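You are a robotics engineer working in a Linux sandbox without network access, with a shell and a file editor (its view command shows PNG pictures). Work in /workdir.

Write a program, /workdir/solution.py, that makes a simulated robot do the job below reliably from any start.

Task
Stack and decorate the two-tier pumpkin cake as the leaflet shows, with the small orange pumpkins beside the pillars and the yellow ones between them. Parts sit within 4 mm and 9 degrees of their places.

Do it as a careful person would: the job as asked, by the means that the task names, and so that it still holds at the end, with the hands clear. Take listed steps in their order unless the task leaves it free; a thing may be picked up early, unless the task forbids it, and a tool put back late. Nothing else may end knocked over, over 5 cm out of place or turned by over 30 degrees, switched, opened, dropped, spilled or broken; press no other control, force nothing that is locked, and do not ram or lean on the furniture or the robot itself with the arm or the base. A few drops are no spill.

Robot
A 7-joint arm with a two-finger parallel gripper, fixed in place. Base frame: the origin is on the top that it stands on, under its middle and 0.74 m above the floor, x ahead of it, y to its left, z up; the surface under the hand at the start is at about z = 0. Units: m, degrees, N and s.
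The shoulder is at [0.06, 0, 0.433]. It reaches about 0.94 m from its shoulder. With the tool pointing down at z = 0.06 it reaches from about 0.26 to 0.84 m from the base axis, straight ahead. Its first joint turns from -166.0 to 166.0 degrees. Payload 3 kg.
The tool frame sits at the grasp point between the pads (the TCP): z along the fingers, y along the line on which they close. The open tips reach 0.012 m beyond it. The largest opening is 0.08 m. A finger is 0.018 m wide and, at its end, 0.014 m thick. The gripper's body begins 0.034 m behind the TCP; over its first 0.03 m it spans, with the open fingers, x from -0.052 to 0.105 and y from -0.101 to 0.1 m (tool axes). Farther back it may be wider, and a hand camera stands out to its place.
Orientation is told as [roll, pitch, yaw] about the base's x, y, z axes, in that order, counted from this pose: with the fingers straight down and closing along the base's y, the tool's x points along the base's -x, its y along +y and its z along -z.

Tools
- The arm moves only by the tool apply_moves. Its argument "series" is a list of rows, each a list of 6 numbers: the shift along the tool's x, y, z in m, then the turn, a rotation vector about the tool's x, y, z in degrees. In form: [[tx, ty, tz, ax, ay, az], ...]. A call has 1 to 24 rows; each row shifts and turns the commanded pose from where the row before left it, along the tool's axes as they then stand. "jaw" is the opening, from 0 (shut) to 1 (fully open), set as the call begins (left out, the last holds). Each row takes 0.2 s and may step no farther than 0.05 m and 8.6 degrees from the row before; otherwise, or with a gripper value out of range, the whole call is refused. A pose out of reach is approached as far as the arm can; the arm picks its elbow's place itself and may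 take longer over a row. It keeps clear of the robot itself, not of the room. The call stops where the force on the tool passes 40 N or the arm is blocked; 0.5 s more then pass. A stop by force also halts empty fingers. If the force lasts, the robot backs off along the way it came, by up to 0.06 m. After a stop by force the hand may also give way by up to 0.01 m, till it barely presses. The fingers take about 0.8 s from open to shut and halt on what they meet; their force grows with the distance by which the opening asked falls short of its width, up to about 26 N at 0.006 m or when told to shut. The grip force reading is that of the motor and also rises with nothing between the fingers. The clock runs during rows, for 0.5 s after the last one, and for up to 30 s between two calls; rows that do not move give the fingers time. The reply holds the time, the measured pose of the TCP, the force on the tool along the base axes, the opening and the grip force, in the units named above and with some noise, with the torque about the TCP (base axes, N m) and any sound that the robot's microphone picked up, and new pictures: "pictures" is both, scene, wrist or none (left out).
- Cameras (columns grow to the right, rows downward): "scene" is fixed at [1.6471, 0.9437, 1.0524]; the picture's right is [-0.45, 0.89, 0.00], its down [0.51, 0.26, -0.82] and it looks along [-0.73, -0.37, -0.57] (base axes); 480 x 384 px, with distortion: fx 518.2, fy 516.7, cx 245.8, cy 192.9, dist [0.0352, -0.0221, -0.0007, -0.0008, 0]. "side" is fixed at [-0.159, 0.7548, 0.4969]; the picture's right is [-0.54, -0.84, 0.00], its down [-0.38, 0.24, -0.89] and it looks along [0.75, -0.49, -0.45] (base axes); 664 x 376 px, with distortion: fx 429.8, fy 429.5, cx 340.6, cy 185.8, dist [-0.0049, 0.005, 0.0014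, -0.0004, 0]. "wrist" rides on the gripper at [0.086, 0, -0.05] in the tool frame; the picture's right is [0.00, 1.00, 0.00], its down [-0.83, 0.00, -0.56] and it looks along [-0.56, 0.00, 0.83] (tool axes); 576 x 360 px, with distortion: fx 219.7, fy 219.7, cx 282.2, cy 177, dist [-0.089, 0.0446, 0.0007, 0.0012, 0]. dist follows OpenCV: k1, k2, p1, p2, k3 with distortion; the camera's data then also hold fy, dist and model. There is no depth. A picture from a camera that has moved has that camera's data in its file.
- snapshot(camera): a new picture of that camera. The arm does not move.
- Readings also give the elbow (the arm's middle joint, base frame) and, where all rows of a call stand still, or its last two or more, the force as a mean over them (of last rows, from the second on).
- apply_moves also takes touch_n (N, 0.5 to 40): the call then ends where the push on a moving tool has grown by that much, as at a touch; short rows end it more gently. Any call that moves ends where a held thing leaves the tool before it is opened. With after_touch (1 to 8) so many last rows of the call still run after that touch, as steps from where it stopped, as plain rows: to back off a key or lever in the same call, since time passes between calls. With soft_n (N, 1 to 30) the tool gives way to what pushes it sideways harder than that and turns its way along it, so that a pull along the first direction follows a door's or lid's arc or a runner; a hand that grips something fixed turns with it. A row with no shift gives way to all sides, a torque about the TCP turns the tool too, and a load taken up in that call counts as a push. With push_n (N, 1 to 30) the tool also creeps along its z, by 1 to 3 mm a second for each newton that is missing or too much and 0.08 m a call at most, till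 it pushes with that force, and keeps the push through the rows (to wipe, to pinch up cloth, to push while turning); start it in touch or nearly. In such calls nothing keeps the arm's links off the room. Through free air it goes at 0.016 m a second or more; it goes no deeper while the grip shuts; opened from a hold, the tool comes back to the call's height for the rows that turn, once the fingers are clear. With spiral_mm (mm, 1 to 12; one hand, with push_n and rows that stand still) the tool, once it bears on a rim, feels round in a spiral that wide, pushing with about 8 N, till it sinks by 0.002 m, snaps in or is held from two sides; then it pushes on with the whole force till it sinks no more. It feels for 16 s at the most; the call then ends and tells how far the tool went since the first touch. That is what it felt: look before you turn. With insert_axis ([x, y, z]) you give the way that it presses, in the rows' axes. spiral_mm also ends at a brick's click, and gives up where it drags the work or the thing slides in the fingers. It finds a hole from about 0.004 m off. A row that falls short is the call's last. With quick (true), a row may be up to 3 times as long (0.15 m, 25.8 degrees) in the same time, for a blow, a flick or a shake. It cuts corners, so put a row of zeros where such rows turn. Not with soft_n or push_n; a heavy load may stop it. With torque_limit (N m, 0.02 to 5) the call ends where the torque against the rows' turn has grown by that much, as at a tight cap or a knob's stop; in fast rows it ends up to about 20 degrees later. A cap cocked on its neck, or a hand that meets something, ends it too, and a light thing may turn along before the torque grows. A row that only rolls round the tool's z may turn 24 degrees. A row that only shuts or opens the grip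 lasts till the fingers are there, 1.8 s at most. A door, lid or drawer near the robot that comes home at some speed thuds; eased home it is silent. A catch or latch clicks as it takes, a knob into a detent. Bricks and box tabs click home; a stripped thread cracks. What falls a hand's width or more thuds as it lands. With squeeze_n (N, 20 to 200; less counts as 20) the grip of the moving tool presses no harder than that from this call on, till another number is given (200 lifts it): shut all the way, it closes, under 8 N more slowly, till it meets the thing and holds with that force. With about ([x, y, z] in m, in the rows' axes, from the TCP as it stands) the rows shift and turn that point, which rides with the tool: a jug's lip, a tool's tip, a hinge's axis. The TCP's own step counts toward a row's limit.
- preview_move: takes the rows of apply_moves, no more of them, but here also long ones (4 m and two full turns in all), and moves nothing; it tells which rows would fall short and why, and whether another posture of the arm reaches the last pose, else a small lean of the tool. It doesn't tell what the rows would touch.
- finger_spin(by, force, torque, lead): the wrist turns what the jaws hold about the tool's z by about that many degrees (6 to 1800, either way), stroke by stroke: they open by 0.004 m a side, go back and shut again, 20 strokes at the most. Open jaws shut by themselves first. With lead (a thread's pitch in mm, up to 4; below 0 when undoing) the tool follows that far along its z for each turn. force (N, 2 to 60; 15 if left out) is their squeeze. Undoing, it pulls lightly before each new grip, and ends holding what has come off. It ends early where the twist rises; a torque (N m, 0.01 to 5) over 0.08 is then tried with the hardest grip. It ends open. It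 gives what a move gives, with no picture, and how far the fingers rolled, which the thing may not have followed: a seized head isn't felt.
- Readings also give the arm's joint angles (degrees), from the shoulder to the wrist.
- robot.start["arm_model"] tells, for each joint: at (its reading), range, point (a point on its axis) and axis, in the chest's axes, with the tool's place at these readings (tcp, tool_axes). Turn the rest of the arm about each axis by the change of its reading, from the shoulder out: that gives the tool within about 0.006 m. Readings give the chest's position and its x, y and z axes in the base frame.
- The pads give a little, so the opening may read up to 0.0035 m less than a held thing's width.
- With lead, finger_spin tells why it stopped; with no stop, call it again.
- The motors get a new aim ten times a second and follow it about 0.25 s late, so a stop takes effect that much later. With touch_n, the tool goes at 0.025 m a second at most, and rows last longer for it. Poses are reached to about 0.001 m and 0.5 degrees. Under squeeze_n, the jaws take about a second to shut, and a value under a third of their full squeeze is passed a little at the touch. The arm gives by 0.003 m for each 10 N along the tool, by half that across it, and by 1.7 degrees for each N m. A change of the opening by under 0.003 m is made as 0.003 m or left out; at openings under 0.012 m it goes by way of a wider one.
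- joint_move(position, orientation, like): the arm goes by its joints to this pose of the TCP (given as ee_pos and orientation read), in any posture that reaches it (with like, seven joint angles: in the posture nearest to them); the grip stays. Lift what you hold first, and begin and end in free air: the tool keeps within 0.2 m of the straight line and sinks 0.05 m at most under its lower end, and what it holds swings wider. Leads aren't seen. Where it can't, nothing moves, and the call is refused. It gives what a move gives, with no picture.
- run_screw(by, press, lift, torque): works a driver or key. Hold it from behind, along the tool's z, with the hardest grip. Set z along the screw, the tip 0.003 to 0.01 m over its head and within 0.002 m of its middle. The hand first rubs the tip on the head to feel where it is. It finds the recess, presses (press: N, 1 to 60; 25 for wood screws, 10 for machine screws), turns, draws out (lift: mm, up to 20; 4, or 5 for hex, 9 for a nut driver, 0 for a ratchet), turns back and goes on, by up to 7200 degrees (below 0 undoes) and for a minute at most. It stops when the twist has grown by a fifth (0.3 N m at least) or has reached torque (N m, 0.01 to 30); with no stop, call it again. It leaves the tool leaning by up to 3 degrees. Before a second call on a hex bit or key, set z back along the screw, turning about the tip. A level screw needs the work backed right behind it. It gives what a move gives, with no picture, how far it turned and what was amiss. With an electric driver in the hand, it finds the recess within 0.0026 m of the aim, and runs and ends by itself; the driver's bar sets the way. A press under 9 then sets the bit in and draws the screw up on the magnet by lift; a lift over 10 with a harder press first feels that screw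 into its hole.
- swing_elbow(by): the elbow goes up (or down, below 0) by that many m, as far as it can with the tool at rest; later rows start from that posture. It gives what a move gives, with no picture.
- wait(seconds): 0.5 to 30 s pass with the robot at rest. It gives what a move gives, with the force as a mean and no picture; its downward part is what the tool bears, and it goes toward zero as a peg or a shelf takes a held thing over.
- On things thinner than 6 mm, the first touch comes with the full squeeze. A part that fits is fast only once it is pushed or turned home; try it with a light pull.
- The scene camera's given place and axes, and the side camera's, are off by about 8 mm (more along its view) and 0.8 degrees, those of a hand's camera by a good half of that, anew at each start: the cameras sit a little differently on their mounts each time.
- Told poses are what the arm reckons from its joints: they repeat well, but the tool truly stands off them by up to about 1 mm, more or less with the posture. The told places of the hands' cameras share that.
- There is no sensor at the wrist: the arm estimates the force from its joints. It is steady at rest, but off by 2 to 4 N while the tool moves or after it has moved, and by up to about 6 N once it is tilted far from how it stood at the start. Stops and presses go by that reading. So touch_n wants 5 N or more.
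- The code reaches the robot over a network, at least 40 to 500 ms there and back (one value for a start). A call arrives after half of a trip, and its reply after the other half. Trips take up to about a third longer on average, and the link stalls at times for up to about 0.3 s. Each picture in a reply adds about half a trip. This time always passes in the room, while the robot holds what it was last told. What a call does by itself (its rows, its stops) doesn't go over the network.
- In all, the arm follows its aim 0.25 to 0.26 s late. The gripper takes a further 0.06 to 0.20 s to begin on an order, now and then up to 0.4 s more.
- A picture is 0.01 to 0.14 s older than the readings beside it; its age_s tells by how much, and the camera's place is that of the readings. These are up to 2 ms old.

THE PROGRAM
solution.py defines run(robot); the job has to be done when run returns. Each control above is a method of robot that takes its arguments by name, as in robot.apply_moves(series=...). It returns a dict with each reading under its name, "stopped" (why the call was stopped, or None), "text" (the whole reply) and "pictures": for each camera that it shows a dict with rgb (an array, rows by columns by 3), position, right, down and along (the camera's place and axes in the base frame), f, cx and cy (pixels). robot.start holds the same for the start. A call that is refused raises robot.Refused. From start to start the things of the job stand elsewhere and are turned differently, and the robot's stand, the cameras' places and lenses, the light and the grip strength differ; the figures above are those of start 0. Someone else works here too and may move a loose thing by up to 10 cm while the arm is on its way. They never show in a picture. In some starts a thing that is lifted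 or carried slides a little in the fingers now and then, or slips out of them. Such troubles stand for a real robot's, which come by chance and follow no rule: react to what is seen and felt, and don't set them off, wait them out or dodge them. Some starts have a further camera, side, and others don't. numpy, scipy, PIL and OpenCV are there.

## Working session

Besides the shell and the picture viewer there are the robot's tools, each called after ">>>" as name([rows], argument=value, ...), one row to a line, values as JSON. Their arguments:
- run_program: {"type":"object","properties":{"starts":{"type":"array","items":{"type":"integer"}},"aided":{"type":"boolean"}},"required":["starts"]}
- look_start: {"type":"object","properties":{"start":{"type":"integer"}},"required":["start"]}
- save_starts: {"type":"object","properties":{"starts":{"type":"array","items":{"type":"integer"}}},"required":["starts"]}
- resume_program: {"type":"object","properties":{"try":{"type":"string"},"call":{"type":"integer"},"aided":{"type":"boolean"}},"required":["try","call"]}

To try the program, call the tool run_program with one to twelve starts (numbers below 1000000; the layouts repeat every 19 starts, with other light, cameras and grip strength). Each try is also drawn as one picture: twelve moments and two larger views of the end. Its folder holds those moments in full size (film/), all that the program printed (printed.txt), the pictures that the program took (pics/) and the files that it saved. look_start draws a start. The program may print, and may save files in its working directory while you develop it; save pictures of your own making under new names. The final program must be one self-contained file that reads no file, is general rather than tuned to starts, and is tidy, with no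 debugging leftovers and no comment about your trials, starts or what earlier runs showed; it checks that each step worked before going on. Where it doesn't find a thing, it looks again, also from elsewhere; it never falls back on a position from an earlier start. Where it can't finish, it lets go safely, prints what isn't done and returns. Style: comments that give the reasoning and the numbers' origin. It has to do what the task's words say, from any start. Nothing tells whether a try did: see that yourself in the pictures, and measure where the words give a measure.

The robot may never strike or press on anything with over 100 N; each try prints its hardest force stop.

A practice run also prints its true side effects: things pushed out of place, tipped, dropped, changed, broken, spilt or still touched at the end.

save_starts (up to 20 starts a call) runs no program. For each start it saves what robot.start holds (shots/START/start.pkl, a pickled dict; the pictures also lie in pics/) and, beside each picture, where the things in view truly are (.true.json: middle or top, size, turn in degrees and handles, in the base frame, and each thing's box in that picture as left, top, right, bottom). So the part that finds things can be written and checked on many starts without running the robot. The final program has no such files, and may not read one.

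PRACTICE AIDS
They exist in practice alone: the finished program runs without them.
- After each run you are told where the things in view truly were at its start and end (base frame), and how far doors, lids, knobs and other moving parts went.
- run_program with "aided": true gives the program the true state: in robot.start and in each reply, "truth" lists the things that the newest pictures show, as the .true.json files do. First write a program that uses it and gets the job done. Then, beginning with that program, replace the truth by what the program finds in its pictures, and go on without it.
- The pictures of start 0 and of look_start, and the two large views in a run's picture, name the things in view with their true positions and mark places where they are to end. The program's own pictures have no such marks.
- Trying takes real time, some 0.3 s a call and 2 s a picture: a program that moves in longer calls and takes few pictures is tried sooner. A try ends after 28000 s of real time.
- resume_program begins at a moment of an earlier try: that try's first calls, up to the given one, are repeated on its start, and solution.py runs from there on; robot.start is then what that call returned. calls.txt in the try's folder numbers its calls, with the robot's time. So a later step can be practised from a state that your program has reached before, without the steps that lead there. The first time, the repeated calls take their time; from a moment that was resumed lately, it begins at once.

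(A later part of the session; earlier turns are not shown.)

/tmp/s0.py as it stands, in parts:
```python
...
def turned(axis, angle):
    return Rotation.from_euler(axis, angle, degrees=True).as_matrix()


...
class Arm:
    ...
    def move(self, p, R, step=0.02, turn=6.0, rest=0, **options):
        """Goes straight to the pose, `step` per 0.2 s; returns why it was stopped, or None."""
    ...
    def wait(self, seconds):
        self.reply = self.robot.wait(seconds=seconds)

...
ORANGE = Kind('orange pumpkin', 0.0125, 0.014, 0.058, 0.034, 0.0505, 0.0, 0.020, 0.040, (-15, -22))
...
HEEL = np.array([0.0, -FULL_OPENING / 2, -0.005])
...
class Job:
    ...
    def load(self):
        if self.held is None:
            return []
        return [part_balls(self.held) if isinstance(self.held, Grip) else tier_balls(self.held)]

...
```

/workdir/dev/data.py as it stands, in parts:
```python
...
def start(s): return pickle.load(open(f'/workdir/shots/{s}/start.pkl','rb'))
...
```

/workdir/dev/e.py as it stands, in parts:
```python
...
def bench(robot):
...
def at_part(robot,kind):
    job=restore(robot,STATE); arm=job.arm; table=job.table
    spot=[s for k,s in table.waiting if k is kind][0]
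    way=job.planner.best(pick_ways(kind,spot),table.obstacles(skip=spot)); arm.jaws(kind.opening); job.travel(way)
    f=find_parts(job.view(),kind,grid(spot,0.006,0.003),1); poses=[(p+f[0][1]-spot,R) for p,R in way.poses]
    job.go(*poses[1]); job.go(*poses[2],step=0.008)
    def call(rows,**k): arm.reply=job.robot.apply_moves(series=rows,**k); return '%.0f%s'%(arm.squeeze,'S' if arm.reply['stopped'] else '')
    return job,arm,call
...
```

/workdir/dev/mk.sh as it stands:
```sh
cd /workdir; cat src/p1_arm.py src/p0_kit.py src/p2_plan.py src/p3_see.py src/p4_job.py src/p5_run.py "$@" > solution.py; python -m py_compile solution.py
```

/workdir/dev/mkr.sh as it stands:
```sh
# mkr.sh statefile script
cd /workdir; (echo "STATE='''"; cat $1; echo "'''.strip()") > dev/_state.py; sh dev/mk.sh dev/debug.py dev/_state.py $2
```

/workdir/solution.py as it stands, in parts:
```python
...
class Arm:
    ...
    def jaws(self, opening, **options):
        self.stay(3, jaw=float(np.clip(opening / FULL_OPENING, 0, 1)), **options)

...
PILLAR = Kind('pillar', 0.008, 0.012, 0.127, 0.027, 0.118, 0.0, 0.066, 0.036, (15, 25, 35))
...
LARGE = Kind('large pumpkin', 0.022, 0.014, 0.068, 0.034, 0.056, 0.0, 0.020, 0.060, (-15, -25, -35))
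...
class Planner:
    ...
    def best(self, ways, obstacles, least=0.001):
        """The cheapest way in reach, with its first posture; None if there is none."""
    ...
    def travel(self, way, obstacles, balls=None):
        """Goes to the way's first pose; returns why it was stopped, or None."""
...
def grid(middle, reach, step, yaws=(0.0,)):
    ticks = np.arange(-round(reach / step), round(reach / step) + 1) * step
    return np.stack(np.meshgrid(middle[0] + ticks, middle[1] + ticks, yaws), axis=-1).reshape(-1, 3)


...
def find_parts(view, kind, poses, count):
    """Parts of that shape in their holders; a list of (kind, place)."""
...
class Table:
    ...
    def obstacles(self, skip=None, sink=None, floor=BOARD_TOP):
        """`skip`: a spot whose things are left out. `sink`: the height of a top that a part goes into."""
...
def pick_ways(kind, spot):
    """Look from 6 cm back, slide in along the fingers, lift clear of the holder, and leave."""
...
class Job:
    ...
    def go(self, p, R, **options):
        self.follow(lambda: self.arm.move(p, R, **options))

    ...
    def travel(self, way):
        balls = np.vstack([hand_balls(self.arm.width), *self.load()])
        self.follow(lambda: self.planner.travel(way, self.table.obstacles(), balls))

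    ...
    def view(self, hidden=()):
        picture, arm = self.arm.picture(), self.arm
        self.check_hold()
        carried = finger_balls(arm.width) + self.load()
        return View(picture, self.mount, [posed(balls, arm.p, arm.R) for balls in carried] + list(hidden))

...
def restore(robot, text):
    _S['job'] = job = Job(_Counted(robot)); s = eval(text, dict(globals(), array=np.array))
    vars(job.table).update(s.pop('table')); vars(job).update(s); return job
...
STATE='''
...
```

```bash
cd /workdir/runs; for d in 139_start0; do echo "== $d"; awk '/^def run\(robot\)/{n++} n==3' $d/solution.py | cut -c1-200 | tail -6; cut -c1-330 $d/printed.txt | head -22; done
```

```text
== 139_start0
    for t in (4,8,12,16): arm.move(*S(t,.08,0.017),step=0.003)
    rep('tip')
    for w in (0.066,0.056,0.046,0.036,0.026,0.018,0.010):
        arm.move(*S(16.5,w,0.017),step=0.003); arm.jaws(w); rep('w')
    arm.move(*S(17,0.005,0.017),step=0.003); arm.jaws(0); rep('shut')
    P=arm.aim[0]; arm.move(P+0.015*UP,arm.aim[1],step=0.004); rep('up'); arm.move(P+0.04*UP,sideways(az,5),step=0.004,turn=2); arm.wait(10); rep('wait')
pre  o 21.6 4.6 z 53 tilt -0.2/0 roll 0.3 p 16.9 bite -6.9/-8.0 Fz -1 w 79.9/0 
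in  o 21.7 4.4 z 53 tilt -0.5/0 roll 0.6 p 17.9 bite 14.8/13.5 Fz 1 w 79.9/0 
tip  o 13.9 3.7 z 65 tilt 15.9/16 roll 0.5 p 16.9 bite 12.1/11.7 Fz -3 w 79.9/0 
w  o 13.2 4.1 z 65 tilt 16.3/16 roll 0.3 p 16.9 bite 11.5/10.4 Fz -2 w 66.2/0 
w  o 12.4 3.9 z 65 tilt 16.1/16 roll 0.6 p 16.9 bite 10.7/9.8 Fz -2 w 56.5/1 
w  o 10.8 3.8 z 64 tilt 16.3/16 roll 0.3 p 16.9 bite 9.2/8.9 Fz -1 w 46.4/0 
w  o 11.3 4.0 z 65 tilt 16.8/17 roll 0.2 p 16.9 bite 9.3/8.1 Fz -1 w 35.6/0 
w  o 8.4 3.4 z 64 tilt 16.6/17 roll 0.3 p 16.9 bite 6.7/7.1 Fz -2 w 25.9/0 
w  o 7.7 3.6 z 64 tilt 16.6/16 roll 0.4 p 16.9 bite 5.9/6.0 Fz -0 w 18.0/0 
w  o 7.5 3.8 z 63 tilt 16.4/16 roll 0.3 p 16.9 bite 5.8/5.3 Fz -0 w 10.1/0 
shut nofit o 6.8 4.3 z 63 tilt 17.0/17 roll 0.0 p 17.0 bite 4.6/4.6 Fz 1 w 1.8/26 
up nofit o 11.6 4.1 z 68 tilt 27.0/27 roll -0.0 p 17.1 bite 4.8/4.8 Fz -5 w 1.8/26 
wait nofit o 25.7 3.8 z 78 tilt 49.0/49 roll 0.0 p 5.0 bite 3.5/3.5 Fz -4 w 2.9/26 
```

```bash
cd /workdir; grep -l "LARGE" runs/1[34]*/solution.py | while read f; do awk '/^def run\(robot\)/{n++} n==3' $f | grep -q LARGE && echo $f; done; cp dev/e3.py dev/e.py; cat >> dev/e.py <<'E'
def run(robot):
    job=restore(robot,STATE); arm=job.arm; table=job.table; Z=[0.0]*6
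    def call(rows,**k): arm.reply=job.robot.apply_moves(series=rows,**k); return '%.1f/%.0f%s'%(arm.width*1e3,arm.squeeze,'S' if arm.reply['stopped'] else '')
    for kind,ws in ((PILLAR,(15,14,13,12)),(LARGE,(43,42,41,40))):
        spot=[s for k,s in table.waiting if k is kind][0]
        way=job.planner.best(pick_ways(kind,spot),table.obstacles(skip=spot)); arm.jaws(kind.opening); job.travel(way)
        f=find_parts(job.view(),kind,grid(spot,0.006,0.003),1); poses=[(p+f[0][1]-spot,R) for p,R in way.poses]
        job.go(*poses[1]); job.go(*poses[2],step=0.008)
        for w in ws:
            o=[]
            for i in range(5):
                call([Z],jaw=(w+14+i)/80,squeeze_n=200); o.append(call([Z],jaw=w/80)+','+call([Z]*3))
            print(w,*o)
        arm.jaws(kind.opening); job.go(*poses[0])
E
sh dev/mkr.sh runs/092_start0/state014_add_part.txt dev/e.py
```

```text
(no output)
```

>>> resume_program(try="092_start0", call=14, aided=true)

```text
start 0: the program ran to its end; ended at 206 s after 135 calls; force stops 0; side effects: none; picture: runs/144_start0/film.png
truly, at the start (base frame, m): cake pillar middle [0.684, 0.355, 0.07], turned -177.0 degrees; cake pillar middle [0.749, 0.358, 0.07], turned -177.0 degrees; cake pillar middle [0.814, 0.362, 0.07], turned -177.0 degrees; small sugar pumpkin middle [0.262, 0.37, 0.036], turned -178.0 degrees; small sugar pumpkin middle [0.198, 0.368, 0.036], turned -178.0 degrees; small sugar pumpkin middle [0.2, 0.303, 0.036], turned -178.0 degrees; small sugar pumpkin middle [0.265, 0.305, 0.036], turned -178.0 degrees; small sugar pumpkin middle [0.133, 0.365, 0.036], turned -178.0 degrees; small sugar pumpkin middle [0.135, 0.3, 0.036], turned -178.0 degrees; small cake tier middle [0.757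, 0.209, 0.073], turned -177.0 degrees; large sugar pumpkin middle [0.244, 0.21, 0.041], turned -178.0 degrees; cinnamon stick middle [0.159, 0.206, 0.032], turned -178.0 degrees; cake leaflet middle [0.465, -0.025, 0.133], turned 180.0 degrees; large cake tier middle [0.465, 0.255, 0.039], turned -180.0 degrees
truly, at the end (base frame, m): cake pillar middle [0.684, 0.355, 0.07], turned -177.0 degrees; cake pillar middle [0.749, 0.358, 0.07], turned -174.0 degrees; cake pillar middle [0.814, 0.362, 0.07], turned -177.0 degrees; small sugar pumpkin middle [0.262, 0.37, 0.036], turned -178.0 degrees; small sugar pumpkin middle [0.198, 0.368, 0.036], turned -178.0 degrees; small sugar pumpkin middle [0.2, 0.303, 0.036], turned -178.0 degrees; small sugar pumpkin middle [0.265, 0.305, 0.036], turned -178.0 degrees; small sugar pumpkin middle [0.133, 0.365, 0.036], turned -178.0 degrees; small sugar pumpkin middle [0.135, 0.3, 0.036], turned -178.0 degrees; small cake tier middle [0.757, 0.209, 0.073], turned -177.0 degrees; large sugar pumpkin middle [0.244, 0.209, 0.041], turned -176.0 degrees; cinnamon stick middle [0.159, 0.206, 0.032], turned -178.0 degrees; decoration board middle [0.202, 0.258, 0.017], turned -178.0 degrees; large cake tier middle [0.465, 0.255, 0.039], turned -180.0 degrees; cake leaflet middle [0.465, -0.025, 0.133], turned 180.0 degrees
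15 15.1/1,15.1/0 15.1/0,15.1/0 15.1/0,15.1/0 15.1/0,15.1/0 15.1/0,15.1/0
14 14.8/18,14.8/18 14.8/18,14.8/19 14.8/18,14.8/18 14.8/18,14.8/18 14.8/18,14.8/18
13 14.8/18,14.8/18 14.8/19,14.8/19 14.8/18,14.8/19 14.8/18,14.8/19 14.8/19,14.8/19
12 14.8/18,14.8/18 14.8/19,14.8/18 14.8/18,14.8/18 14.8/19,14.8/18 14.8/19,14.8/18
43 44.3/4,44.3/3 43.9/10,43.9/6 43.9/5,43.9/5 43.9/6,43.9/5 43.9/10,43.9/5
42 43.9/8,43.9/7 43.9/8,43.9/7 43.9/8,43.9/8 43.9/8,43.9/7 43.9/8,43.9/8
41 43.6/12,43.6/12 43.6/12,43.6/13 43.6/10,43.6/10 43.9/10,43.6/10 43.6/9,43.6/10
40 43.6/15,43.6/14 43.6/15,43.6/15 43.6/15,43.6/14 43.6/15,43.6/15 43.6/14,43.6/14
```

```bash
cd /workdir; cp dev/e3.py dev/e.py; cat >> dev/e.py <<'E'
def run(robot):
    job,arm,P,rep,st,enter,call=bench(robot); Z=[0.0]*6
    def c(rows,**k): arm.reply=job.robot.apply_moves(series=rows,**k); return '%.1f/%.1f%s'%(arm.width*1e3,arm.squeeze,'S' if arm.reply['stopped'] else '')
    enter()
    for w in (52,51,50,44,45,46,47,48,49):
        o=[]
        for i in range(4):
            c([Z],jaw=1,squeeze_n=200); o.append(c([Z],jaw=w/80)+','+c([Z]*4))
        print(w,*o)
    rep('')
E
sh dev/mkr.sh runs/092_start2/state285_add_part.txt dev/e.py
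```

```text
(no output)
```

>>> resume_program(try="092_start2", call=285, aided=true)

```text
start 2: the program ran to its end; ended at 615 s after 121 calls; force stops 0; side effects: cake upper is still touched; picture: runs/145_start2/film.png
truly, at the start (base frame, m): cake pillar middle [0.682, 0.393, 0.07], turned 175.0 degrees; cake pillar middle [0.747, 0.386, 0.07], turned 175.0 degrees; cake pillar middle [0.812, 0.38, 0.07], turned 175.0 degrees; small sugar pumpkin middle [0.234, 0.394, 0.036], turned -177.0 degrees; small sugar pumpkin middle [0.169, 0.39, 0.036], turned -177.0 degrees; small sugar pumpkin middle [0.173, 0.325, 0.036], turned -177.0 degrees; small sugar pumpkin middle [0.238, 0.329, 0.036], turned -177.0 degrees; small sugar pumpkin middle [0.104, 0.386, 0.036], turned -177.0 degrees; small sugar pumpkin middle [0.108, 0.322, 0.036], turned -177.0 degrees; small cake tier middle [0.733, 0.237, 0.073], turned 175.0 degrees; large sugar pumpkin middle [0.218, 0.233, 0.041], turned -177.0 degrees; cinnamon stick middle [0.134, 0.228, 0.032], turned -177.0 degrees; cake leaflet middle [0.403, -0.033, 0.133], turned 173.0 degrees; large cake tier middle [0.465, 0.255, 0.039], turned -180.0 degrees
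truly, at the end (base frame, m): cake pillar middle [0.503, 0.278, 0.07], turned -146.0 degrees; cake pillar middle [0.425, 0.278, 0.07], turned -103.0 degrees; cake pillar middle [0.465, 0.211, 0.07], turned -95.0 degrees; small sugar pumpkin middle [0.535, 0.295, 0.08], turned 108.0 degrees; small sugar pumpkin middle [0.465, 0.335, 0.08], turned -167.0 degrees; small sugar pumpkin middle [0.465, 0.174, 0.08], turned -12.0 degrees; small sugar pumpkin middle [0.394, 0.214, 0.08], turned 154.0 degrees; small sugar pumpkin middle [0.394, 0.296, 0.08], turned -136.0 degrees; small sugar pumpkin middle [0.535, 0.215, 0.08], turned 34.0 degrees; small cake tier middle [0.452, 0.263, 0.163], turned -177.0 degrees; large sugar pumpkin middle [0.218, 0.233, 0.041], turned -177.0 degrees; cinnamon stick middle [0.134, 0.228, 0.032], turned -177.0 degrees; large cake tier middle [0.465, 0.255, 0.039], turned 180.0 degrees; cake leaflet middle [0.403, -0.033, 0.133], turned 173.0 degrees; tier board middle [0.736, 0.272, 0.026], turned 175.0 degrees; decoration board middle [0.176, 0.28, 0.017], turned -177.0 degrees
52 52.4/1.2,52.4/1.4 52.4/1.9,52.4/2.0 52.4/1.6,52.4/1.7 52.4/1.6,52.4/1.4
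51 51.3/2.1,51.3/1.9 51.3/2.4,51.3/1.7 51.7/2.4,51.3/1.9 51.7/2.8,51.3/2.0
50 50.7/2.2,50.3/2.8 50.7/3.1,50.7/2.2 50.7/3.0,50.3/2.5 50.7/2.5,50.7/2.5
44 45.6/6.6,45.6/6.3 45.6/5.8,45.6/5.9 45.6/7.1,45.6/6.6 45.6/6.3,45.6/5.9
45 46.2/5.6,46.2/5.7 46.6/5.2,46.2/4.8 46.6/6.1,46.6/5.3 46.6/5.5,46.2/5.4
46 47.3/4.9,47.3/4.8 47.3/4.6,47.3/4.1 47.3/4.3,47.3/4.4 47.3/4.8,47.3/4.5
47 47.9/4.1,47.9/3.6 47.9/3.8,47.9/2.9 47.9/4.0,47.9/3.9 47.9/3.6,47.9/4.0
48 49.0/3.9,49.0/3.6 49.0/3.7,49.0/3.5 49.0/3.2,49.0/3.7 49.0/3.0,49.0/3.3
49 49.6/3.3,49.6/2.8 49.6/3.5,49.6/2.3 49.6/3.4,49.6/3.0 49.6/2.8,49.6/3.1
  tilt 22.8 roll 0.3 yaw -177 [ -0.2 -28.7  43.1] 49.6/3.0
```

```bash
cd /workdir; for s in 0 2 5 9 11 12; do echo "start $s: $(grep 'jaw 0.0000' runs/092_start$s/all.txt | awk '{print $(NF-1)"/"$NF}' | tr '\n' ' ')"; done; python -c "
import pickle
d=pickle.load(open('shots/11/start.pkl','rb')); print(list(d.keys()))"; for s in 0 2 5 9 11 12; do echo "start $s stops: $(grep -c 'left th' runs/092_start$s/all.txt)"; done
```

```text
start 0: 
start 2: 
start 5: 
start 9: 
start 11: 
start 12: 
['stopped', 'text', 'clock', 'ee_pos', 'orientation', 'contact_force', 'moment', 'grip_width', 'grip_force', 'joint angles', 'elbow', 'chest position', 'chest axes', 'pictures', 'arm_model']
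start 0 stops: 
start 2 stops: 
start 5 stops: 
start 9 stops: 
start 11 stops: 
start 12 stops: grep: runs/092_start0/all.txt: No such file or directory
grep: runs/092_start2/all.txt: No such file or directory
grep: runs/092_start5/all.txt: No such file or directory
grep: runs/092_start9/all.txt: No such file or directory
grep: runs/092_start11/all.txt: No such file or directory
grep: runs/092_start12/all.txt: No such file or directory
grep: runs/092_start0/all.txt: No such file or directory
grep: runs/092_start2/all.txt: No such file or directory
grep: runs/092_start5/all.txt: No such file or directory
grep: runs/092_start9/all.txt: No such file or directory
grep: runs/092_start11/all.txt: No such file or directory
grep: runs/092_start12/all.txt: No such file or directory
```

```bash
cd /workdir; for s in 0 2 5 9 11 12; do echo "start $s: stops $(grep -c 'STOP' runs/092_start$s/log.txt)"; grep -B0 STOP runs/092_start$s/log.txt | cut -c1-110 | head -4; done; grep -h "jaw 0.0000" runs/14[01]_start2/all.txt runs/139_start0/all.txt | awk '{print $(NF-1)"/"$NF}'; grep "pick pillar" runs/092_start2/log.txt | head -2
```

```text
start 0: stops 2
  425 c263    STOP apply_moves stopped in row 3: the held thing left the tool; the commanded pose is  [1.3, -5
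  429 c265    STOP apply_moves stopped in row 5: the held thing left the tool; the commanded pose is  [0.3, -4
start 2: stops 1
  436 c273    STOP apply_moves stopped in row 1: the held thing left the tool; the commanded pose is  [1.7, -1
start 5: stops 0
start 9: stops 2
  418 c265    STOP apply_moves stopped in row 3: the held thing left the tool; the commanded pose is  [2.5, -0
  420 c266    STOP apply_moves stopped in row 3: the held thing left the tool; the commanded pose is  [2.4, 0.
start 11: stops 1
  519 c274    STOP apply_moves stopped in row 2: the held thing left the tool; the commanded pose is  [3.5, 0.
start 12: stops 1
  486 c261    STOP apply_moves stopped in row 3: the held thing left the tool; the commanded pose is  [0.9, -2
0.0027/37.2
0.0034/17.7
0.0022/25.5
   53 c24 pick pillar 0.0146 [  28.   56.    2.   67.   12.   65. -127.]
   91 c48 pick pillar 0.0153 [  27.   66.   -1.   50.   17.   66. -101.]
```

```bash
cd /workdir; cp dev/e3.py dev/e.py; cat >> dev/e.py <<'E'
def run(robot):
    job,arm,P,rep,st,enter,call=bench(robot); Z=[0.0]*6
    def c(rows,**k): arm.reply=job.robot.apply_moves(series=rows,**k); return '%.1f/%.0f%s'%(arm.width*1e3,arm.squeeze,'S' if arm.reply['stopped'] else '')
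    enter(); home=arm.aim
    def trial(name,f,w0=80,pre=None,n=5):
        o=[]
        for i in range(n):
            c([Z],jaw=w0/80,squeeze_n=200); arm.aim=(arm.p,arm.R); arm.move(*(pre or home),step=0.003,turn=1.5)
            r=f(); s=c([Z]*3); o.append(s+('S' if 'S' in r and 'S' not in s else ''))
        print(name,*o)
    J=51/80; Y=lambda d:[0,d/1e3,0,0,0,0]
    trial('base',lambda:c([Z],jaw=J))
    for sq in (20,30,40): trial('sq%d'%sq,lambda:c([Z],jaw=J,squeeze_n=sq))
    for w0 in (55,60): trial('from%d'%w0,lambda:c([Z],jaw=J),w0)
    trial('shake',lambda:c([Y(1),Y(-1)]*4,jaw=J))
    trial('rise',lambda:c([Y(0.4)]*8,jaw=J))
    for d in (-4,4):
        R=home[1]@turned('x',d); trial('pitch%d'%d,lambda:c([Z],jaw=J),pre=(home[0]+home[1]@HEEL-R@HEEL,R))
    trial('base',lambda:c([Z],jaw=J))
    rep('')
E
sh dev/mkr.sh runs/092_start11/state292_add_part.txt dev/e.py
```

```text
(no output)
```

>>> resume_program(try="092_start11", call=292, aided=true)

```text
start 11: the program ran to its end; ended at 910 s after 233 calls; force stops 0; side effects: none; picture: runs/146_start11/film.png
truly, at the start (base frame, m): cake pillar middle [0.687, 0.38, 0.07], turned -169.0 degrees; cake pillar middle [0.751, 0.393, 0.07], turned -169.0 degrees; cake pillar middle [0.814, 0.406, 0.07], turned -169.0 degrees; small sugar pumpkin middle [0.223, 0.401, 0.036], turned -174.0 degrees; small sugar pumpkin middle [0.158, 0.394, 0.036], turned -174.0 degrees; small sugar pumpkin middle [0.165, 0.329, 0.036], turned -174.0 degrees; small sugar pumpkin middle [0.23, 0.336, 0.036], turned -174.0 degrees; small sugar pumpkin middle [0.093, 0.387, 0.036], turned -174.0 degrees; small sugar pumpkin middle [0.1, 0.322, 0.036], turned -174.0 degrees; small cake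 tier middle [0.781, 0.246, 0.073], turned -169.0 degrees; large sugar pumpkin middle [0.215, 0.239, 0.041], turned -174.0 degrees; cinnamon stick middle [0.13, 0.23, 0.032], turned -174.0 degrees; large cake tier middle [0.465, 0.255, 0.039], turned -180.0 degrees; cake leaflet middle [0.449, -0.026, 0.133], turned 178.0 degrees
truly, at the end (base frame, m): cake pillar middle [0.465, 0.21, 0.069], turned -46.0 degrees; cake pillar middle [0.503, 0.276, 0.069], turned -113.0 degrees; cake pillar middle [0.426, 0.277, 0.069], turned -113.0 degrees; small sugar pumpkin middle [0.464, 0.174, 0.076], turned 6.0 degrees; small sugar pumpkin middle [0.535, 0.215, 0.076], turned 81.0 degrees; small sugar pumpkin middle [0.394, 0.295, 0.076], turned 172.0 degrees; small sugar pumpkin middle [0.464, 0.337, 0.076], turned -161.0 degrees; small sugar pumpkin middle [0.535, 0.295, 0.076], turned 147.0 degrees; small sugar pumpkin middle [0.394, 0.215, 0.076], turned 66.0 degrees; small cake tier middle [0.474, 0.297, 0.14], turned -159.0 degrees; large sugar pumpkin middle [0.215, 0.239, 0.041], turned -174.0 degrees; cinnamon stick middle [0.13, 0.23, 0.032], turned -174.0 degrees; large cake tier middle [0.465, 0.255, 0.037], turned 180.0 degrees; cake leaflet middle [0.449, -0.026, 0.133], turned 178.0 degrees; tier board middle [0.774, 0.281, 0.026], turned -169.0 degrees; decoration board middle [0.17, 0.285, 0.017], turned -174.0 degrees
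base 49.6/2S 49.6/2S 51.2/2 49.6/3S 51.2/2
sq20 50.6/2S 50.8/2S 50.2/2S 50.4/2S 50.8/2S
sq30 50.8/1S 49.8/2S 50.0/2S 49.4/3S 50.0/3
sq40 49.6/2S 50.0/2S 50.0/2S 49.8/2S 49.6/2S
from55 49.6/2S 51.2/2 49.2/2S 51.6/2S 50.2/1S
from60 50.8/2S 50.4/2S 50.8/2S 50.4/2S 50.8/2S
shake 50.0/1S 49.6/2S 51.2/1S 49.6/2S 51.2/2S
rise 50.0/2S 49.8/2S 49.8/1S 50.4/1S 50.2/2S
pitch-4 50.0/2S 51.2/2S 51.2/2S 51.2/2S 50.6/1S
pitch4 51.0/2S 49.6/7S 50.8/1 51.2/0 51.0/0
base 50.8/0 50.8/0 50.8/0 50.8/0 50.8/0
 nofit tilt 53.0 roll -0.0 yaw -159 [-41.2 -49.9  40. ] 50.8/0.1
```

```bash
cd /workdir; cat >> dev/e3.py <<'E'
def laws(robot,cases,n=5):
    job=restore(robot,STATE); arm=job.arm; table=job.table; Z=[0.0]*6
    def call(rows,**k): arm.reply=job.robot.apply_moves(series=rows,**k); return '%.0f%s'%(arm.squeeze,'S' if arm.reply['stopped'] else '')
    for kind,ws in cases:
        way,spot=[(w,s) for w,s in ((job.planner.best(pick_ways(kind,s),table.obstacles(skip=s)),s) for k,s in table.waiting if k is kind) if w][0]
        arm.jaws(kind.opening); job.travel(way)
        f=find_parts(job.view(),kind,grid(spot,0.006,0.003),1); poses=[(p+f[0][1]-spot,R) for p,R in way.poses]
        job.go(*poses[1]); job.go(*poses[2],step=0.008)
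        for w in ws:
            o=[]
            for i in range(n):
                call([Z],jaw=(w+12+i)/80,squeeze_n=200); o.append(call([Z],jaw=w/80)+','+call([Z]*3))
            print(w,'%.1f'%(arm.width*1e3),*o)
        arm.jaws(kind.opening); job.go(*poses[0])
E
cp dev/e3.py dev/e.py; cat >> dev/e.py <<'E'
def run(robot): laws(robot,((ORANGE,(24,23,22)),(LARGE,(44,43,42,41))))
E
sh dev/mkr.sh runs/092_start11/state014_add_part.txt dev/e.py
```

```text
(no output)
```

>>> resume_program(try="092_start11", call=14, aided=true)

```text
start 11: the program ran to its end; ended at 227 s after 119 calls; force stops 0; side effects: none; picture: runs/147_start11/film.png
truly, at the start (base frame, m): cake pillar middle [0.687, 0.38, 0.07], turned -169.0 degrees; cake pillar middle [0.751, 0.393, 0.07], turned -169.0 degrees; cake pillar middle [0.814, 0.406, 0.07], turned -169.0 degrees; small sugar pumpkin middle [0.223, 0.401, 0.036], turned -174.0 degrees; small sugar pumpkin middle [0.158, 0.394, 0.036], turned -174.0 degrees; small sugar pumpkin middle [0.165, 0.329, 0.036], turned -174.0 degrees; small sugar pumpkin middle [0.23, 0.336, 0.036], turned -174.0 degrees; small sugar pumpkin middle [0.093, 0.387, 0.036], turned -174.0 degrees; small sugar pumpkin middle [0.1, 0.322, 0.036], turned -174.0 degrees; small cake tier middle [0.781, 0.246, 0.073], turned -169.0 degrees; large sugar pumpkin middle [0.215, 0.239, 0.041], turned -174.0 degrees; cinnamon stick middle [0.13, 0.23, 0.032], turned -174.0 degrees; large cake tier middle [0.465, 0.255, 0.039], turned -180.0 degrees; cake leaflet middle [0.449, -0.026, 0.133], turned 178.0 degrees
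truly, at the end (base frame, m): cake pillar middle [0.687, 0.38, 0.07], turned -169.0 degrees; cake pillar middle [0.751, 0.393, 0.07], turned -169.0 degrees; cake pillar middle [0.814, 0.406, 0.07], turned -169.0 degrees; small sugar pumpkin middle [0.223, 0.401, 0.036], turned -174.0 degrees; small sugar pumpkin middle [0.158, 0.394, 0.036], turned -174.0 degrees; small sugar pumpkin middle [0.165, 0.328, 0.036], turned -175.0 degrees; small sugar pumpkin middle [0.23, 0.336, 0.036], turned -174.0 degrees; small sugar pumpkin middle [0.093, 0.387, 0.036], turned -174.0 degrees; small sugar pumpkin middle [0.1, 0.322, 0.036], turned -174.0 degrees; small cake tier middle [0.781, 0.246, 0.073], turned -169.0 degrees; large sugar pumpkin middle [0.215, 0.239, 0.041], turned -174.0 degrees; cinnamon stick middle [0.13, 0.23, 0.032], turned -174.0 degrees; decoration board middle [0.17, 0.285, 0.017], turned -174.0 degrees; large cake tier middle [0.465, 0.255, 0.039], turned -180.0 degrees; cake leaflet middle [0.449, -0.026, 0.133], turned 178.0 degrees
24 24.6 42,41S 4,4 4,4 4,5 4,4
23 24.4 8,8 13,12 12,13 12,12 12,12
22 24.2 16,17 18,18 17,17 16,17 16,16
44 44.4 0,0 0,0 0,0 0,0 0,0
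43 43.6 41S,41 4,4 4,4 4,4 5,4
42 43.2 8,8 11,12 11,11 11,11 11,11
41 43.2 16,16 16,16 16,16 16,16 16,16
```

```bash
cd /workdir; cp dev/e3.py dev/e.py; cat >> dev/e.py <<'E'
def run(robot): laws(robot,((PILLAR,(14,13,12,10,8)),(ORANGE,(24,23,22)),(LARGE,(43,42,41,38))),4)
E
sh dev/mkr.sh runs/092_start2/state016_add_part.txt dev/e.py
```

```text
(no output)
```

>>> resume_program(try="092_start2", call=16, aided=true)

```text
start 2: the program ran to its end; ended at 246 s after 166 calls; force stops 0; side effects: none; picture: runs/148_start2/film.png
truly, at the start (base frame, m): cake pillar middle [0.682, 0.393, 0.07], turned 175.0 degrees; cake pillar middle [0.747, 0.386, 0.07], turned 175.0 degrees; cake pillar middle [0.812, 0.38, 0.07], turned 175.0 degrees; small sugar pumpkin middle [0.234, 0.394, 0.036], turned -177.0 degrees; small sugar pumpkin middle [0.169, 0.39, 0.036], turned -177.0 degrees; small sugar pumpkin middle [0.173, 0.325, 0.036], turned -177.0 degrees; small sugar pumpkin middle [0.238, 0.329, 0.036], turned -177.0 degrees; small sugar pumpkin middle [0.104, 0.386, 0.036], turned -177.0 degrees; small sugar pumpkin middle [0.108, 0.322, 0.036], turned -177.0 degrees; small cake tier middle [0.733, 0.237, 0.073], turned 175.0 degrees; large sugar pumpkin middle [0.218, 0.233, 0.041], turned -177.0 degrees; cinnamon stick middle [0.134, 0.228, 0.032], turned -177.0 degrees; cake leaflet middle [0.403, -0.033, 0.133], turned 173.0 degrees; large cake tier middle [0.465, 0.255, 0.039], turned -180.0 degrees
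truly, at the end (base frame, m): cake pillar middle [0.682, 0.393, 0.07], turned 175.0 degrees; cake pillar middle [0.747, 0.387, 0.07], turned 176.0 degrees; cake pillar middle [0.812, 0.38, 0.07], turned 175.0 degrees; small sugar pumpkin middle [0.234, 0.394, 0.036], turned -177.0 degrees; small sugar pumpkin middle [0.169, 0.39, 0.036], turned -177.0 degrees; small sugar pumpkin middle [0.174, 0.325, 0.036], turned -178.0 degrees; small sugar pumpkin middle [0.238, 0.329, 0.036], turned -177.0 degrees; small sugar pumpkin middle [0.104, 0.386, 0.036], turned -177.0 degrees; small sugar pumpkin middle [0.108, 0.322, 0.036], turned -177.0 degrees; small cake tier middle [0.733, 0.237, 0.073], turned 175.0 degrees; large sugar pumpkin middle [0.218, 0.233, 0.041], turned -177.0 degrees; cinnamon stick middle [0.134, 0.228, 0.032], turned -177.0 degrees; decoration board middle [0.176, 0.28, 0.017], turned -177.0 degrees; large cake tier middle [0.465, 0.255, 0.039], turned -180.0 degrees; cake leaflet middle [0.403, -0.033, 0.133], turned 173.0 degrees
14 15.6 18,18 18,18 18,18 18,18
13 15.6 18,18 19,18 19,18 19,18
12 15.6 19,18 18,18 18,19 19,18
10 15.3 23,24 24,24 24,24 24,24
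8 15.3 24,24 24,24 25,24 25,24
24 24.8 4,4 4,4 3,4 4,4
23 24.5 7,7 7,7 7,7 8,8
22 24.1 10,11 10,11 11,10 10,11
43 43.5 35S,34 4,4 3,4 4,4
42 43.5 7,6 5,4 7,8 4,4
41 43.2 10,10 11,10 11,10 10,11
38 42.8 22,22 22,22 22,22 23,22
```

```bash
cd /workdir
cp dev/e3.py dev/e.py; cat >> dev/e.py <<'E'
def run(robot):
    job,arm,_=at_part(robot,LARGE); Z=[0.0]*6; p,R=arm.aim
    def call(rows,**k): arm.reply=job.robot.apply_moves(series=rows,**k); return '%.1f/%.0f%s'%(arm.width*1e3,arm.squeeze,'S' if arm.reply['stopped'] else '')
    for w in (43,42,41,40):
        o=[]
        for i,d in enumerate((0.5,-0.5,1,-1,1.5,-1.5,2.5,-2.5)):
            call([Z],jaw=56/80,squeeze_n=200); arm.aim=(arm.p,arm.R); arm.move(p+R[:,1]*d/1e3,R); o.append(call([Z],jaw=w/80)+','+call([Z]*3))
        print(w,*o)
    call([Z],jaw=56/80)
E
sh dev/mkr.sh runs/092_start2/state016_add_part.txt dev/e.py
```

```text
(no output)
```

>>> resume_program(try="092_start2", call=16, aided=true)

```text
start 2: the program ran to its end; ended at 188 s after 134 calls; force stops 0; side effects: none; picture: runs/149_start2/film.png
truly, at the start (base frame, m): cake pillar middle [0.682, 0.393, 0.07], turned 175.0 degrees; cake pillar middle [0.747, 0.386, 0.07], turned 175.0 degrees; cake pillar middle [0.812, 0.38, 0.07], turned 175.0 degrees; small sugar pumpkin middle [0.234, 0.394, 0.036], turned -177.0 degrees; small sugar pumpkin middle [0.169, 0.39, 0.036], turned -177.0 degrees; small sugar pumpkin middle [0.173, 0.325, 0.036], turned -177.0 degrees; small sugar pumpkin middle [0.238, 0.329, 0.036], turned -177.0 degrees; small sugar pumpkin middle [0.104, 0.386, 0.036], turned -177.0 degrees; small sugar pumpkin middle [0.108, 0.322, 0.036], turned -177.0 degrees; small cake tier middle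 [0.733, 0.237, 0.073], turned 175.0 degrees; large sugar pumpkin middle [0.218, 0.233, 0.041], turned -177.0 degrees; cinnamon stick middle [0.134, 0.228, 0.032], turned -177.0 degrees; cake leaflet middle [0.403, -0.033, 0.133], turned 173.0 degrees; large cake tier middle [0.465, 0.255, 0.039], turned -180.0 degrees
truly, at the end (base frame, m): cake pillar middle [0.682, 0.393, 0.07], turned 175.0 degrees; cake pillar middle [0.747, 0.386, 0.07], turned 175.0 degrees; cake pillar middle [0.812, 0.38, 0.07], turned 175.0 degrees; small sugar pumpkin middle [0.234, 0.394, 0.036], turned -177.0 degrees; small sugar pumpkin middle [0.169, 0.39, 0.036], turned -177.0 degrees; small sugar pumpkin middle [0.173, 0.325, 0.036], turned -177.0 degrees; small sugar pumpkin middle [0.238, 0.329, 0.036], turned -177.0 degrees; small sugar pumpkin middle [0.105, 0.386, 0.036], turned -177.0 degrees; small sugar pumpkin middle [0.108, 0.321, 0.036], turned -177.0 degrees; small cake tier middle [0.733, 0.237, 0.073], turned 175.0 degrees; large sugar pumpkin middle [0.218, 0.233, 0.041], turned -175.0 degrees; cinnamon stick middle [0.134, 0.228, 0.032], turned -177.0 degrees; decoration board middle [0.176, 0.28, 0.017], turned -177.0 degrees; large cake tier middle [0.465, 0.255, 0.039], turned -180.0 degrees; cake leaflet middle [0.403, -0.033, 0.133], turned 173.0 degrees
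43 43.5/2,43.5/2 42.5/35S,42.5/35 43.5/3,43.5/3 42.8/35S,42.5/35 43.5/2,43.5/3 42.8/35,42.5/35S 43.2/3,43.2/3 43.5/1,43.5/0
42 43.2/5,43.2/4 42.8/15,43.2/4 42.8/14,43.2/5 43.2/4,43.2/4 43.2/5,43.2/4 43.2/4,43.2/4 42.8/14,43.2/4 43.2/4,43.2/5
41 43.2/6,43.2/6 43.2/7,43.2/7 43.2/7,43.2/8 43.2/11,43.2/10 43.2/7,43.2/8 43.2/8,43.2/7 43.2/8,43.2/8 43.2/8,43.2/8
40 42.8/15,42.8/15 42.8/14,42.8/15 43.2/14,43.2/14 43.2/15,43.2/15 42.8/15,42.8/15 42.8/14,42.8/14 42.8/15,42.8/15 42.8/15,42.8/14
```

```bash
cd /workdir; cp dev/e3.py dev/e.py; cat >> dev/e.py <<'E'
def run(robot):
    job,arm,_=at_part(robot,LARGE); Z=[0.0]*6; p,R=arm.aim
    def call(rows,**k): arm.reply=job.robot.apply_moves(series=rows,**k)
    for w,d in ((43,0.8),(43,-0.8),(43,0.8),(43,-0.8),(43,0.8),(43,-0.8),(42,0.8),(42,-0.8),(42,0.8),(42,-0.8),(41,0.8),(41,-0.8)):
        call([Z],jaw=72/80,squeeze_n=200); arm.aim=(arm.p,arm.R); arm.move(p+R[:,1]*d/1e3,R); t=arm.reply['clock']
        call([[0.0001,0,0,0,0,0]],jaw=w/80); rs=[arm.reply]+[robot.snapshot(camera='wrist') for i in range(8)]
        print(w,'%.2f..%.2f'%(rs[0]['clock']-t,rs[-1]['clock']-t),*['%.1f/%.0f'%(r['grip_width']*1e3,r['grip_force']) for r in rs],flush=True)
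    call([Z],jaw=56/80)
E
sh dev/mkr.sh runs/092_start2/state016_add_part.txt dev/e.py
```

```text
(no output)
```

>>> resume_program(try="092_start2", call=16, aided=true)

```text
start 2: the program crashed; ended at 53 s after 16 calls; force stops 0; side effects: cake crown is still touched; picture: runs/150_start2/film.png
truly, at the start (base frame, m): cake pillar middle [0.682, 0.393, 0.07], turned 175.0 degrees; cake pillar middle [0.747, 0.386, 0.07], turned 175.0 degrees; cake pillar middle [0.812, 0.38, 0.07], turned 175.0 degrees; small sugar pumpkin middle [0.234, 0.394, 0.036], turned -177.0 degrees; small sugar pumpkin middle [0.169, 0.39, 0.036], turned -177.0 degrees; small sugar pumpkin middle [0.173, 0.325, 0.036], turned -177.0 degrees; small sugar pumpkin middle [0.238, 0.329, 0.036], turned -177.0 degrees; small sugar pumpkin middle [0.104, 0.386, 0.036], turned -177.0 degrees; small sugar pumpkin middle [0.108, 0.322, 0.036], turned -177.0 degrees; small cake tier middle [0.733, 0.237, 0.073], turned 175.0 degrees; large sugar pumpkin middle [0.218, 0.233, 0.041], turned -177.0 degrees; cinnamon stick middle [0.134, 0.228, 0.032], turned -177.0 degrees; cake leaflet middle [0.403, -0.033, 0.133], turned 173.0 degrees; large cake tier middle [0.465, 0.255, 0.039], turned -180.0 degrees
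truly, at the end (base frame, m): cake pillar middle [0.682, 0.393, 0.07], turned 175.0 degrees; cake pillar middle [0.747, 0.386, 0.07], turned 175.0 degrees; cake pillar middle [0.812, 0.38, 0.07], turned 175.0 degrees; small sugar pumpkin middle [0.234, 0.394, 0.036], turned -177.0 degrees; small sugar pumpkin middle [0.169, 0.39, 0.036], turned -177.0 degrees; small sugar pumpkin middle [0.173, 0.325, 0.036], turned -177.0 degrees; small sugar pumpkin middle [0.238, 0.329, 0.036], turned -177.0 degrees; small sugar pumpkin middle [0.104, 0.386, 0.036], turned -177.0 degrees; small sugar pumpkin middle [0.108, 0.322, 0.036], turned -177.0 degrees; small cake tier middle [0.733, 0.237, 0.073], turned 175.0 degrees; large sugar pumpkin middle [0.218, 0.233, 0.041], turned -177.0 degrees; cinnamon stick middle [0.134, 0.228, 0.032], turned -177.0 degrees; decoration board middle [0.176, 0.28, 0.017], turned -177.0 degrees; large cake tier middle [0.465, 0.255, 0.039], turned -180.0 degrees; cake leaflet middle [0.403, -0.033, 0.133], turned 173.0 degrees
Traceback (most recent call last):
  File "solution.py", line 1937, in run
    print(w,'%.2f..%.2f'%(rs[0]['clock']-t,rs[-1]['clock']-t),*['%.1f/%.0f'%(r['grip_width']*1e3,r['grip_force']) for r in rs],flush=True)
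                                           ~~~~~~^^^^^^^^^
KeyError: 'clock'
```

```bash
cd /workdir; cp dev/e3.py dev/e.py; cat >> dev/e.py <<'E'
def run(robot):
    job,arm,_=at_part(robot,LARGE); Z=[0.0]*6; p,R=arm.aim
    def call(rows,**k): arm.reply=job.robot.apply_moves(series=rows,**k); return '%.1f/%.0f%s'%(arm.width*1e3,arm.squeeze,'S' if arm.reply['stopped'] else '')
    k=1
    for w in (43,42,40):
      for w0 in (80,70,60,50):
        o=[]
        for i in range(6):
            k=-k; call([Z],jaw=w0/80,squeeze_n=200); arm.aim=(arm.p,arm.R); arm.move(p+R[:,1]*k*0.8/1e3,R)
            a=call([[0.0001,0,0,0,0,0]],jaw=w/80); arm.wait(0.5); o.append(a+',%.0f'%arm.squeeze)
        print(w,w0,*o)
    call([Z],jaw=56/80)
E
sh dev/mkr.sh runs/092_start2/state016_add_part.txt dev/e.py
```

```text
(no output)
```

>>> resume_program(try="092_start2", call=16, aided=true)

```text
start 2: the program ran to its end; ended at 374 s after 294 calls; force stops 0; side effects: none; picture: runs/151_start2/film.png
truly, at the start (base frame, m): cake pillar middle [0.682, 0.393, 0.07], turned 175.0 degrees; cake pillar middle [0.747, 0.386, 0.07], turned 175.0 degrees; cake pillar middle [0.812, 0.38, 0.07], turned 175.0 degrees; small sugar pumpkin middle [0.234, 0.394, 0.036], turned -177.0 degrees; small sugar pumpkin middle [0.169, 0.39, 0.036], turned -177.0 degrees; small sugar pumpkin middle [0.173, 0.325, 0.036], turned -177.0 degrees; small sugar pumpkin middle [0.238, 0.329, 0.036], turned -177.0 degrees; small sugar pumpkin middle [0.104, 0.386, 0.036], turned -177.0 degrees; small sugar pumpkin middle [0.108, 0.322, 0.036], turned -177.0 degrees; small cake tier middle [0.733, 0.237, 0.073], turned 175.0 degrees; large sugar pumpkin middle [0.218,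 0.233, 0.041], turned -177.0 degrees; cinnamon stick middle [0.134, 0.228, 0.032], turned -177.0 degrees; cake leaflet middle [0.403, -0.033, 0.133], turned 173.0 degrees; large cake tier middle [0.465, 0.255, 0.039], turned -180.0 degrees
truly, at the end (base frame, m): cake pillar middle [0.682, 0.393, 0.07], turned 175.0 degrees; cake pillar middle [0.747, 0.386, 0.07], turned 175.0 degrees; cake pillar middle [0.812, 0.38, 0.07], turned 175.0 degrees; small sugar pumpkin middle [0.234, 0.394, 0.036], turned -177.0 degrees; small sugar pumpkin middle [0.169, 0.39, 0.036], turned -177.0 degrees; small sugar pumpkin middle [0.173, 0.325, 0.036], turned -177.0 degrees; small sugar pumpkin middle [0.238, 0.329, 0.036], turned -177.0 degrees; small sugar pumpkin middle [0.104, 0.387, 0.036], turned -177.0 degrees; small sugar pumpkin middle [0.108, 0.322, 0.036], turned -177.0 degrees; small cake tier middle [0.733, 0.237, 0.073], turned 175.0 degrees; large sugar pumpkin middle [0.218, 0.233, 0.041], turned -176.0 degrees; cinnamon stick middle [0.133, 0.228, 0.032], turned -177.0 degrees; decoration board middle [0.175, 0.28, 0.017], turned -177.0 degrees; large cake tier middle [0.465, 0.255, 0.039], turned -180.0 degrees; cake leaflet middle [0.403, -0.033, 0.133], turned 173.0 degrees
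43 80 43.5/2,2 43.5/1,2 43.5/2,1 43.5/2,2 43.5/2,2 43.5/1,1
43 70 42.5/35S,35 43.2/3,3 42.8/35,34 43.9/4,5 43.9/4,4 43.9/3,4
43 60 43.9/4,3 43.9/4,3 43.5/3,4 43.5/3,4 43.5/4,4 43.5/3,4
43 50 42.5/35S,35 43.9/4,4 43.5/4,4 43.5/4,4 43.5/3,3 43.5/3,3
42 80 43.2/5,5 43.2/5,5 43.2/4,4 43.2/6,5 43.2/5,5 43.2/5,5
42 70 43.2/4,5 43.2/5,5 42.8/14,4 43.2/5,4 43.2/4,4 43.2/4,4
42 60 42.8/15,5 42.8/14,5 43.2/7,7 43.2/4,4 43.2/14,4 43.2/8,7
42 50 42.8/14,4 43.2/14,8 43.2/5,5 43.2/4,5 43.5/4,4 43.2/5,4
40 80 42.8/15,14 42.8/14,15 42.8/15,14 43.2/14,14 43.2/15,15 43.2/15,14
40 70 43.2/14,14 43.2/14,14 43.2/14,14 43.2/15,15 43.2/15,15 43.2/15,14
40 60 43.2/15,14 43.2/15,14 43.2/14,14 42.8/14,14 42.8/15,15 43.2/14,14
40 50 42.8/15,14 43.2/14,14 43.2/14,14 43.2/14,14 43.2/14,15 42.8/15,15
```

```bash
cd /workdir/runs; for d in 121_start11 123_start2 124_start11 125_start11; do echo "== $d"; awk '/^def run\(robot\)/{n++} n==3' $d/solution.py | cut -c1-200 | grep -i "jaw\|for " | tail -5; cut -c1-330 $d/printed.txt | head -8; done; tail -7 126_start11/printed.txt | cut -c1-150
```

```text
== 121_start11
48.5 over 8.3 1.8 48.2/0.7S 48.4/1.6 48.4/1.5 48.6/1.6
     out -5.9 tilt 22.4 roll 0.3 yaw -171 p 17.9 rel [  0.9 -30.2  46.1] 48.6/1.6 sq 0.13
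48.5 over 7.3 1.9 48.4/2.2S 48.4/1.8 48.4/1.9 48.4/1.7
     out 1.8 tilt 20.9 roll 0.2 yaw -170 p 17.9 rel [  0.3 -29.   38.9] 48.4/1.8 sq 0.13
    48.8/4.2 48.0/0.1S 48.0/0.0 48.0/0.0  out -80.7 tilt 22.7 roll 6.8 yaw -160 p 13.8 rel [-27.4 -77.1 133.5] 48.0/0.2 sq 0.07
TROUBLE measure_tier the small tier is not on its pedestal
== 123_start2
(44, 63.5, 20, 200) over 6.7 1.7 45.6/6.0 45.6/5.7 45.6/5.4   out -0.3 tilt 20.6 roll 0.4 yaw 172 p 20.0 rel [ -0.7 -26.7  40.7] 45.6/6.0 sq 0.17
(44, 63.5, 20, 20) over 6.9 3.6 45.2/5.4 45.2/5.5 45.2/5.1   out -2.5 tilt 21.8 roll 0.1 yaw 171 p 19.8 rel [  0.2 -27.7  42.7] 45.2/5.4 sq 0.18
(44, 63.5, 20, 200) over 6.9 1.8 45.6/5.9 45.6/5.0 45.6/5.4   out -0.6 tilt 21.0 roll 0.1 yaw 172 p 20.3 rel [  0.1 -26.8  39.8] 45.6/5.4 sq 0.17
(44, 63.5, 20, 20) over 6.3 3.1 44.9/6.0 44.9/6.8 44.9/6.7   out -1.4 tilt 20.8 roll 0.3 yaw 171 p 20.1 rel [ -0.7 -27.   41.3] 44.9/6.4 sq 0.18
(44, 63.5, 20, 200) over 6.9 1.6 45.6/5.6 45.6/5.1 45.6/5.9   out -0.2 tilt 20.9 roll 0.3 yaw 170 p 20.2 rel [  0.5 -27.   40.5] 45.6/5.6 sq 0.17
(44, 63.5, 20, 20) over 7.8 3.0 45.2/5.6 45.2/6.2 45.2/5.7   out -1.1 tilt 21.2 roll 0.2 yaw 170 p 20.2 rel [  0.2 -27.2  41.6] 45.2/5.9 sq 0.18
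(44, 62, 22, 200) over 7.1 1.7 45.2/4.6 45.2/4.8 45.2/5.0   out -0.5 tilt 20.7 roll -0.0 yaw 170 p 21.7 rel [  0.4 -25.7  39.6] 45.2/4.2 sq 0.18
(44, 62, 22, 200) over 7.9 1.7 45.6/4.6 45.2/4.6 45.2/5.0   out -0.1 tilt 20.6 roll -0.0 yaw 169 p 21.8 rel [ -0.1 -25.6  39.3] 45.2/4.9 sq 0.18
== 124_start11
(43.5, 62.5, 21, 200) over 9.0 1.8 43.2/7.1S 43.2/7.1 43.2/6.9   out 2.9 tilt 21.4 roll -0.0 yaw -171 p 21.2 rel [ -0.3 -27.2  37.8] 43.2/7.3 sq 0.21
    43.6/8.0 43.6/8.2 43.6/8.1 43.6/8.0  out -1.6 tilt 14.5 roll 0.2 yaw -170 p 14.2 rel [ -0.1 -27.2  37.7] 43.6/8.1 sq 0.21
(43.5, 62.5, 21, 200) over 7.8 1.7 43.8/0.8S 43.6/2.6S 43.6/2.8   out 0.1 tilt 21.4 roll 0.6 yaw -171 p 20.9 rel [  0.1 -27.7  40.4] 43.6/2.2 sq 0.21
    44.0/4.0 44.0/4.4 44.2/4.2 44.2/4.4  out 0.3 tilt 28.2 roll -0.1 yaw -173 p 14.0 rel [ -0.3 -35.6  38.5] 44.2/4.5 sq 0.24
== 125_start11
    for row in ([0,0.002,0,0,0,0],[0,0.004,0,0,0,0],[0,0.006,0,0,0,0],[0,0.011,0,0,0,0],[0,0,0,1,0,0],[0,0,0,3,0,0],Z):
        print(row,call([row],jaw=0.1),call([Z]),call([[-x for x in row]],jaw=1.0),call([Z]))
plain 1.1:80.0/0.1 1.2:80.0/0.0
[0, 0.002, 0, 0, 0, 0] 1.7:8.4/0.0 1.1:8.4/0.0 1.7:80.0/0.0 1.2:80.0/0.1
[0, 0.004, 0, 0, 0, 0] 1.6:8.6/0.0 1.2:8.6/0.0 1.6:79.6/0.0 1.1:79.6/0.1
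[0, 0.006, 0, 0, 0, 0] 1.8:7.6/0.0 1.2:7.6/0.0 1.7:79.6/0.1 1.2:79.6/0.0
[0, 0.011, 0, 0, 0, 0] 1.6:8.0/0.1 1.1:8.0/0.1 1.7:79.6/0.0 1.1:79.6/0.1
[0, 0, 0, 1, 0, 0] 1.6:7.8/0.1 1.2:7.8/0.0 1.6:80.0/0.1 1.2:80.0/0.1
[0, 0, 0, 3, 0, 0] 1.6:7.0/0.0 1.2:7.0/0.0 1.6:80.0/0.1 1.2:80.0/0.1
[0.0, 0.0, 0.0, 0.0, 0.0, 0.0] 1.9:8.0/0.1 1.2:8.0/0.0 1.9:79.6/0.0 1.2:79.6/0.0
move 1.7:39.2/13.2S1 46.0/1.7 46.0/1.9 46.0/1.8
quick 1.6:39.2/12.8S1 46.0/1.4 46.0/2.1 46.0/1.6
sq20 2.7:45.8/3.3 45.6/2.4 45.6/2.4 45.6/2.1
two 1.6:56.2/0.2 1.4:46.0/0.5S1 45.6/0.6 46.0/1.5 46.0/2.1
1row 1.5:38.8/11.5S1 46.2/2.1 46.2/1.3 46.2/1.6
1row44 1.6:42.8/4.5S1 42.8/4.0 42.8/4.0 42.8/4.2
  out -6.5 tilt 24.1 roll -0.1 yaw -177 p 21.7 rel [  0.2 -28.1  45.2] 42.8/4.2 sq 0.23
```

```bash
cd /workdir; cat >> dev/e3.py <<'E'
def stairs(robot,plans,n=8):
    job,arm,P,rep,st,enter,call=bench(robot); Z=[0.0]*6
    def c(rows,**k): arm.reply=job.robot.apply_moves(series=rows,**k); return '%.1f/%.0f%s'%(arm.width*1e3,arm.squeeze,'S' if arm.reply['stopped'] else '')
    enter(); less=0
    for plan in plans:
        print(plan)
        for i in range(n):
            c([Z],jaw=1,squeeze_n=200); o=[]
            for w in plan:
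                w,sq=w if isinstance(w,tuple) else (w,200)
                o.append(c([Z],jaw=(w-less)/80,squeeze_n=sq)); arm.wait(1.0)
            o.append(c([Z])); print(' '.join(o),end=' | ' if i%2==0 else '\n',flush=True)
            if arm.squeeze<3.6:
                less+=round(5.7-arm.squeeze); print('DENT',less)
                if less>9: return
E
cp dev/e3.py dev/e.py; cat >> dev/e.py <<'E'
def run(robot): stairs(robot,[(51,45),(51,48,45),(52,44)],10)
E
sh dev/mkr.sh runs/092_start11/state292_add_part.txt dev/e.py
```

```text
(no output)
```

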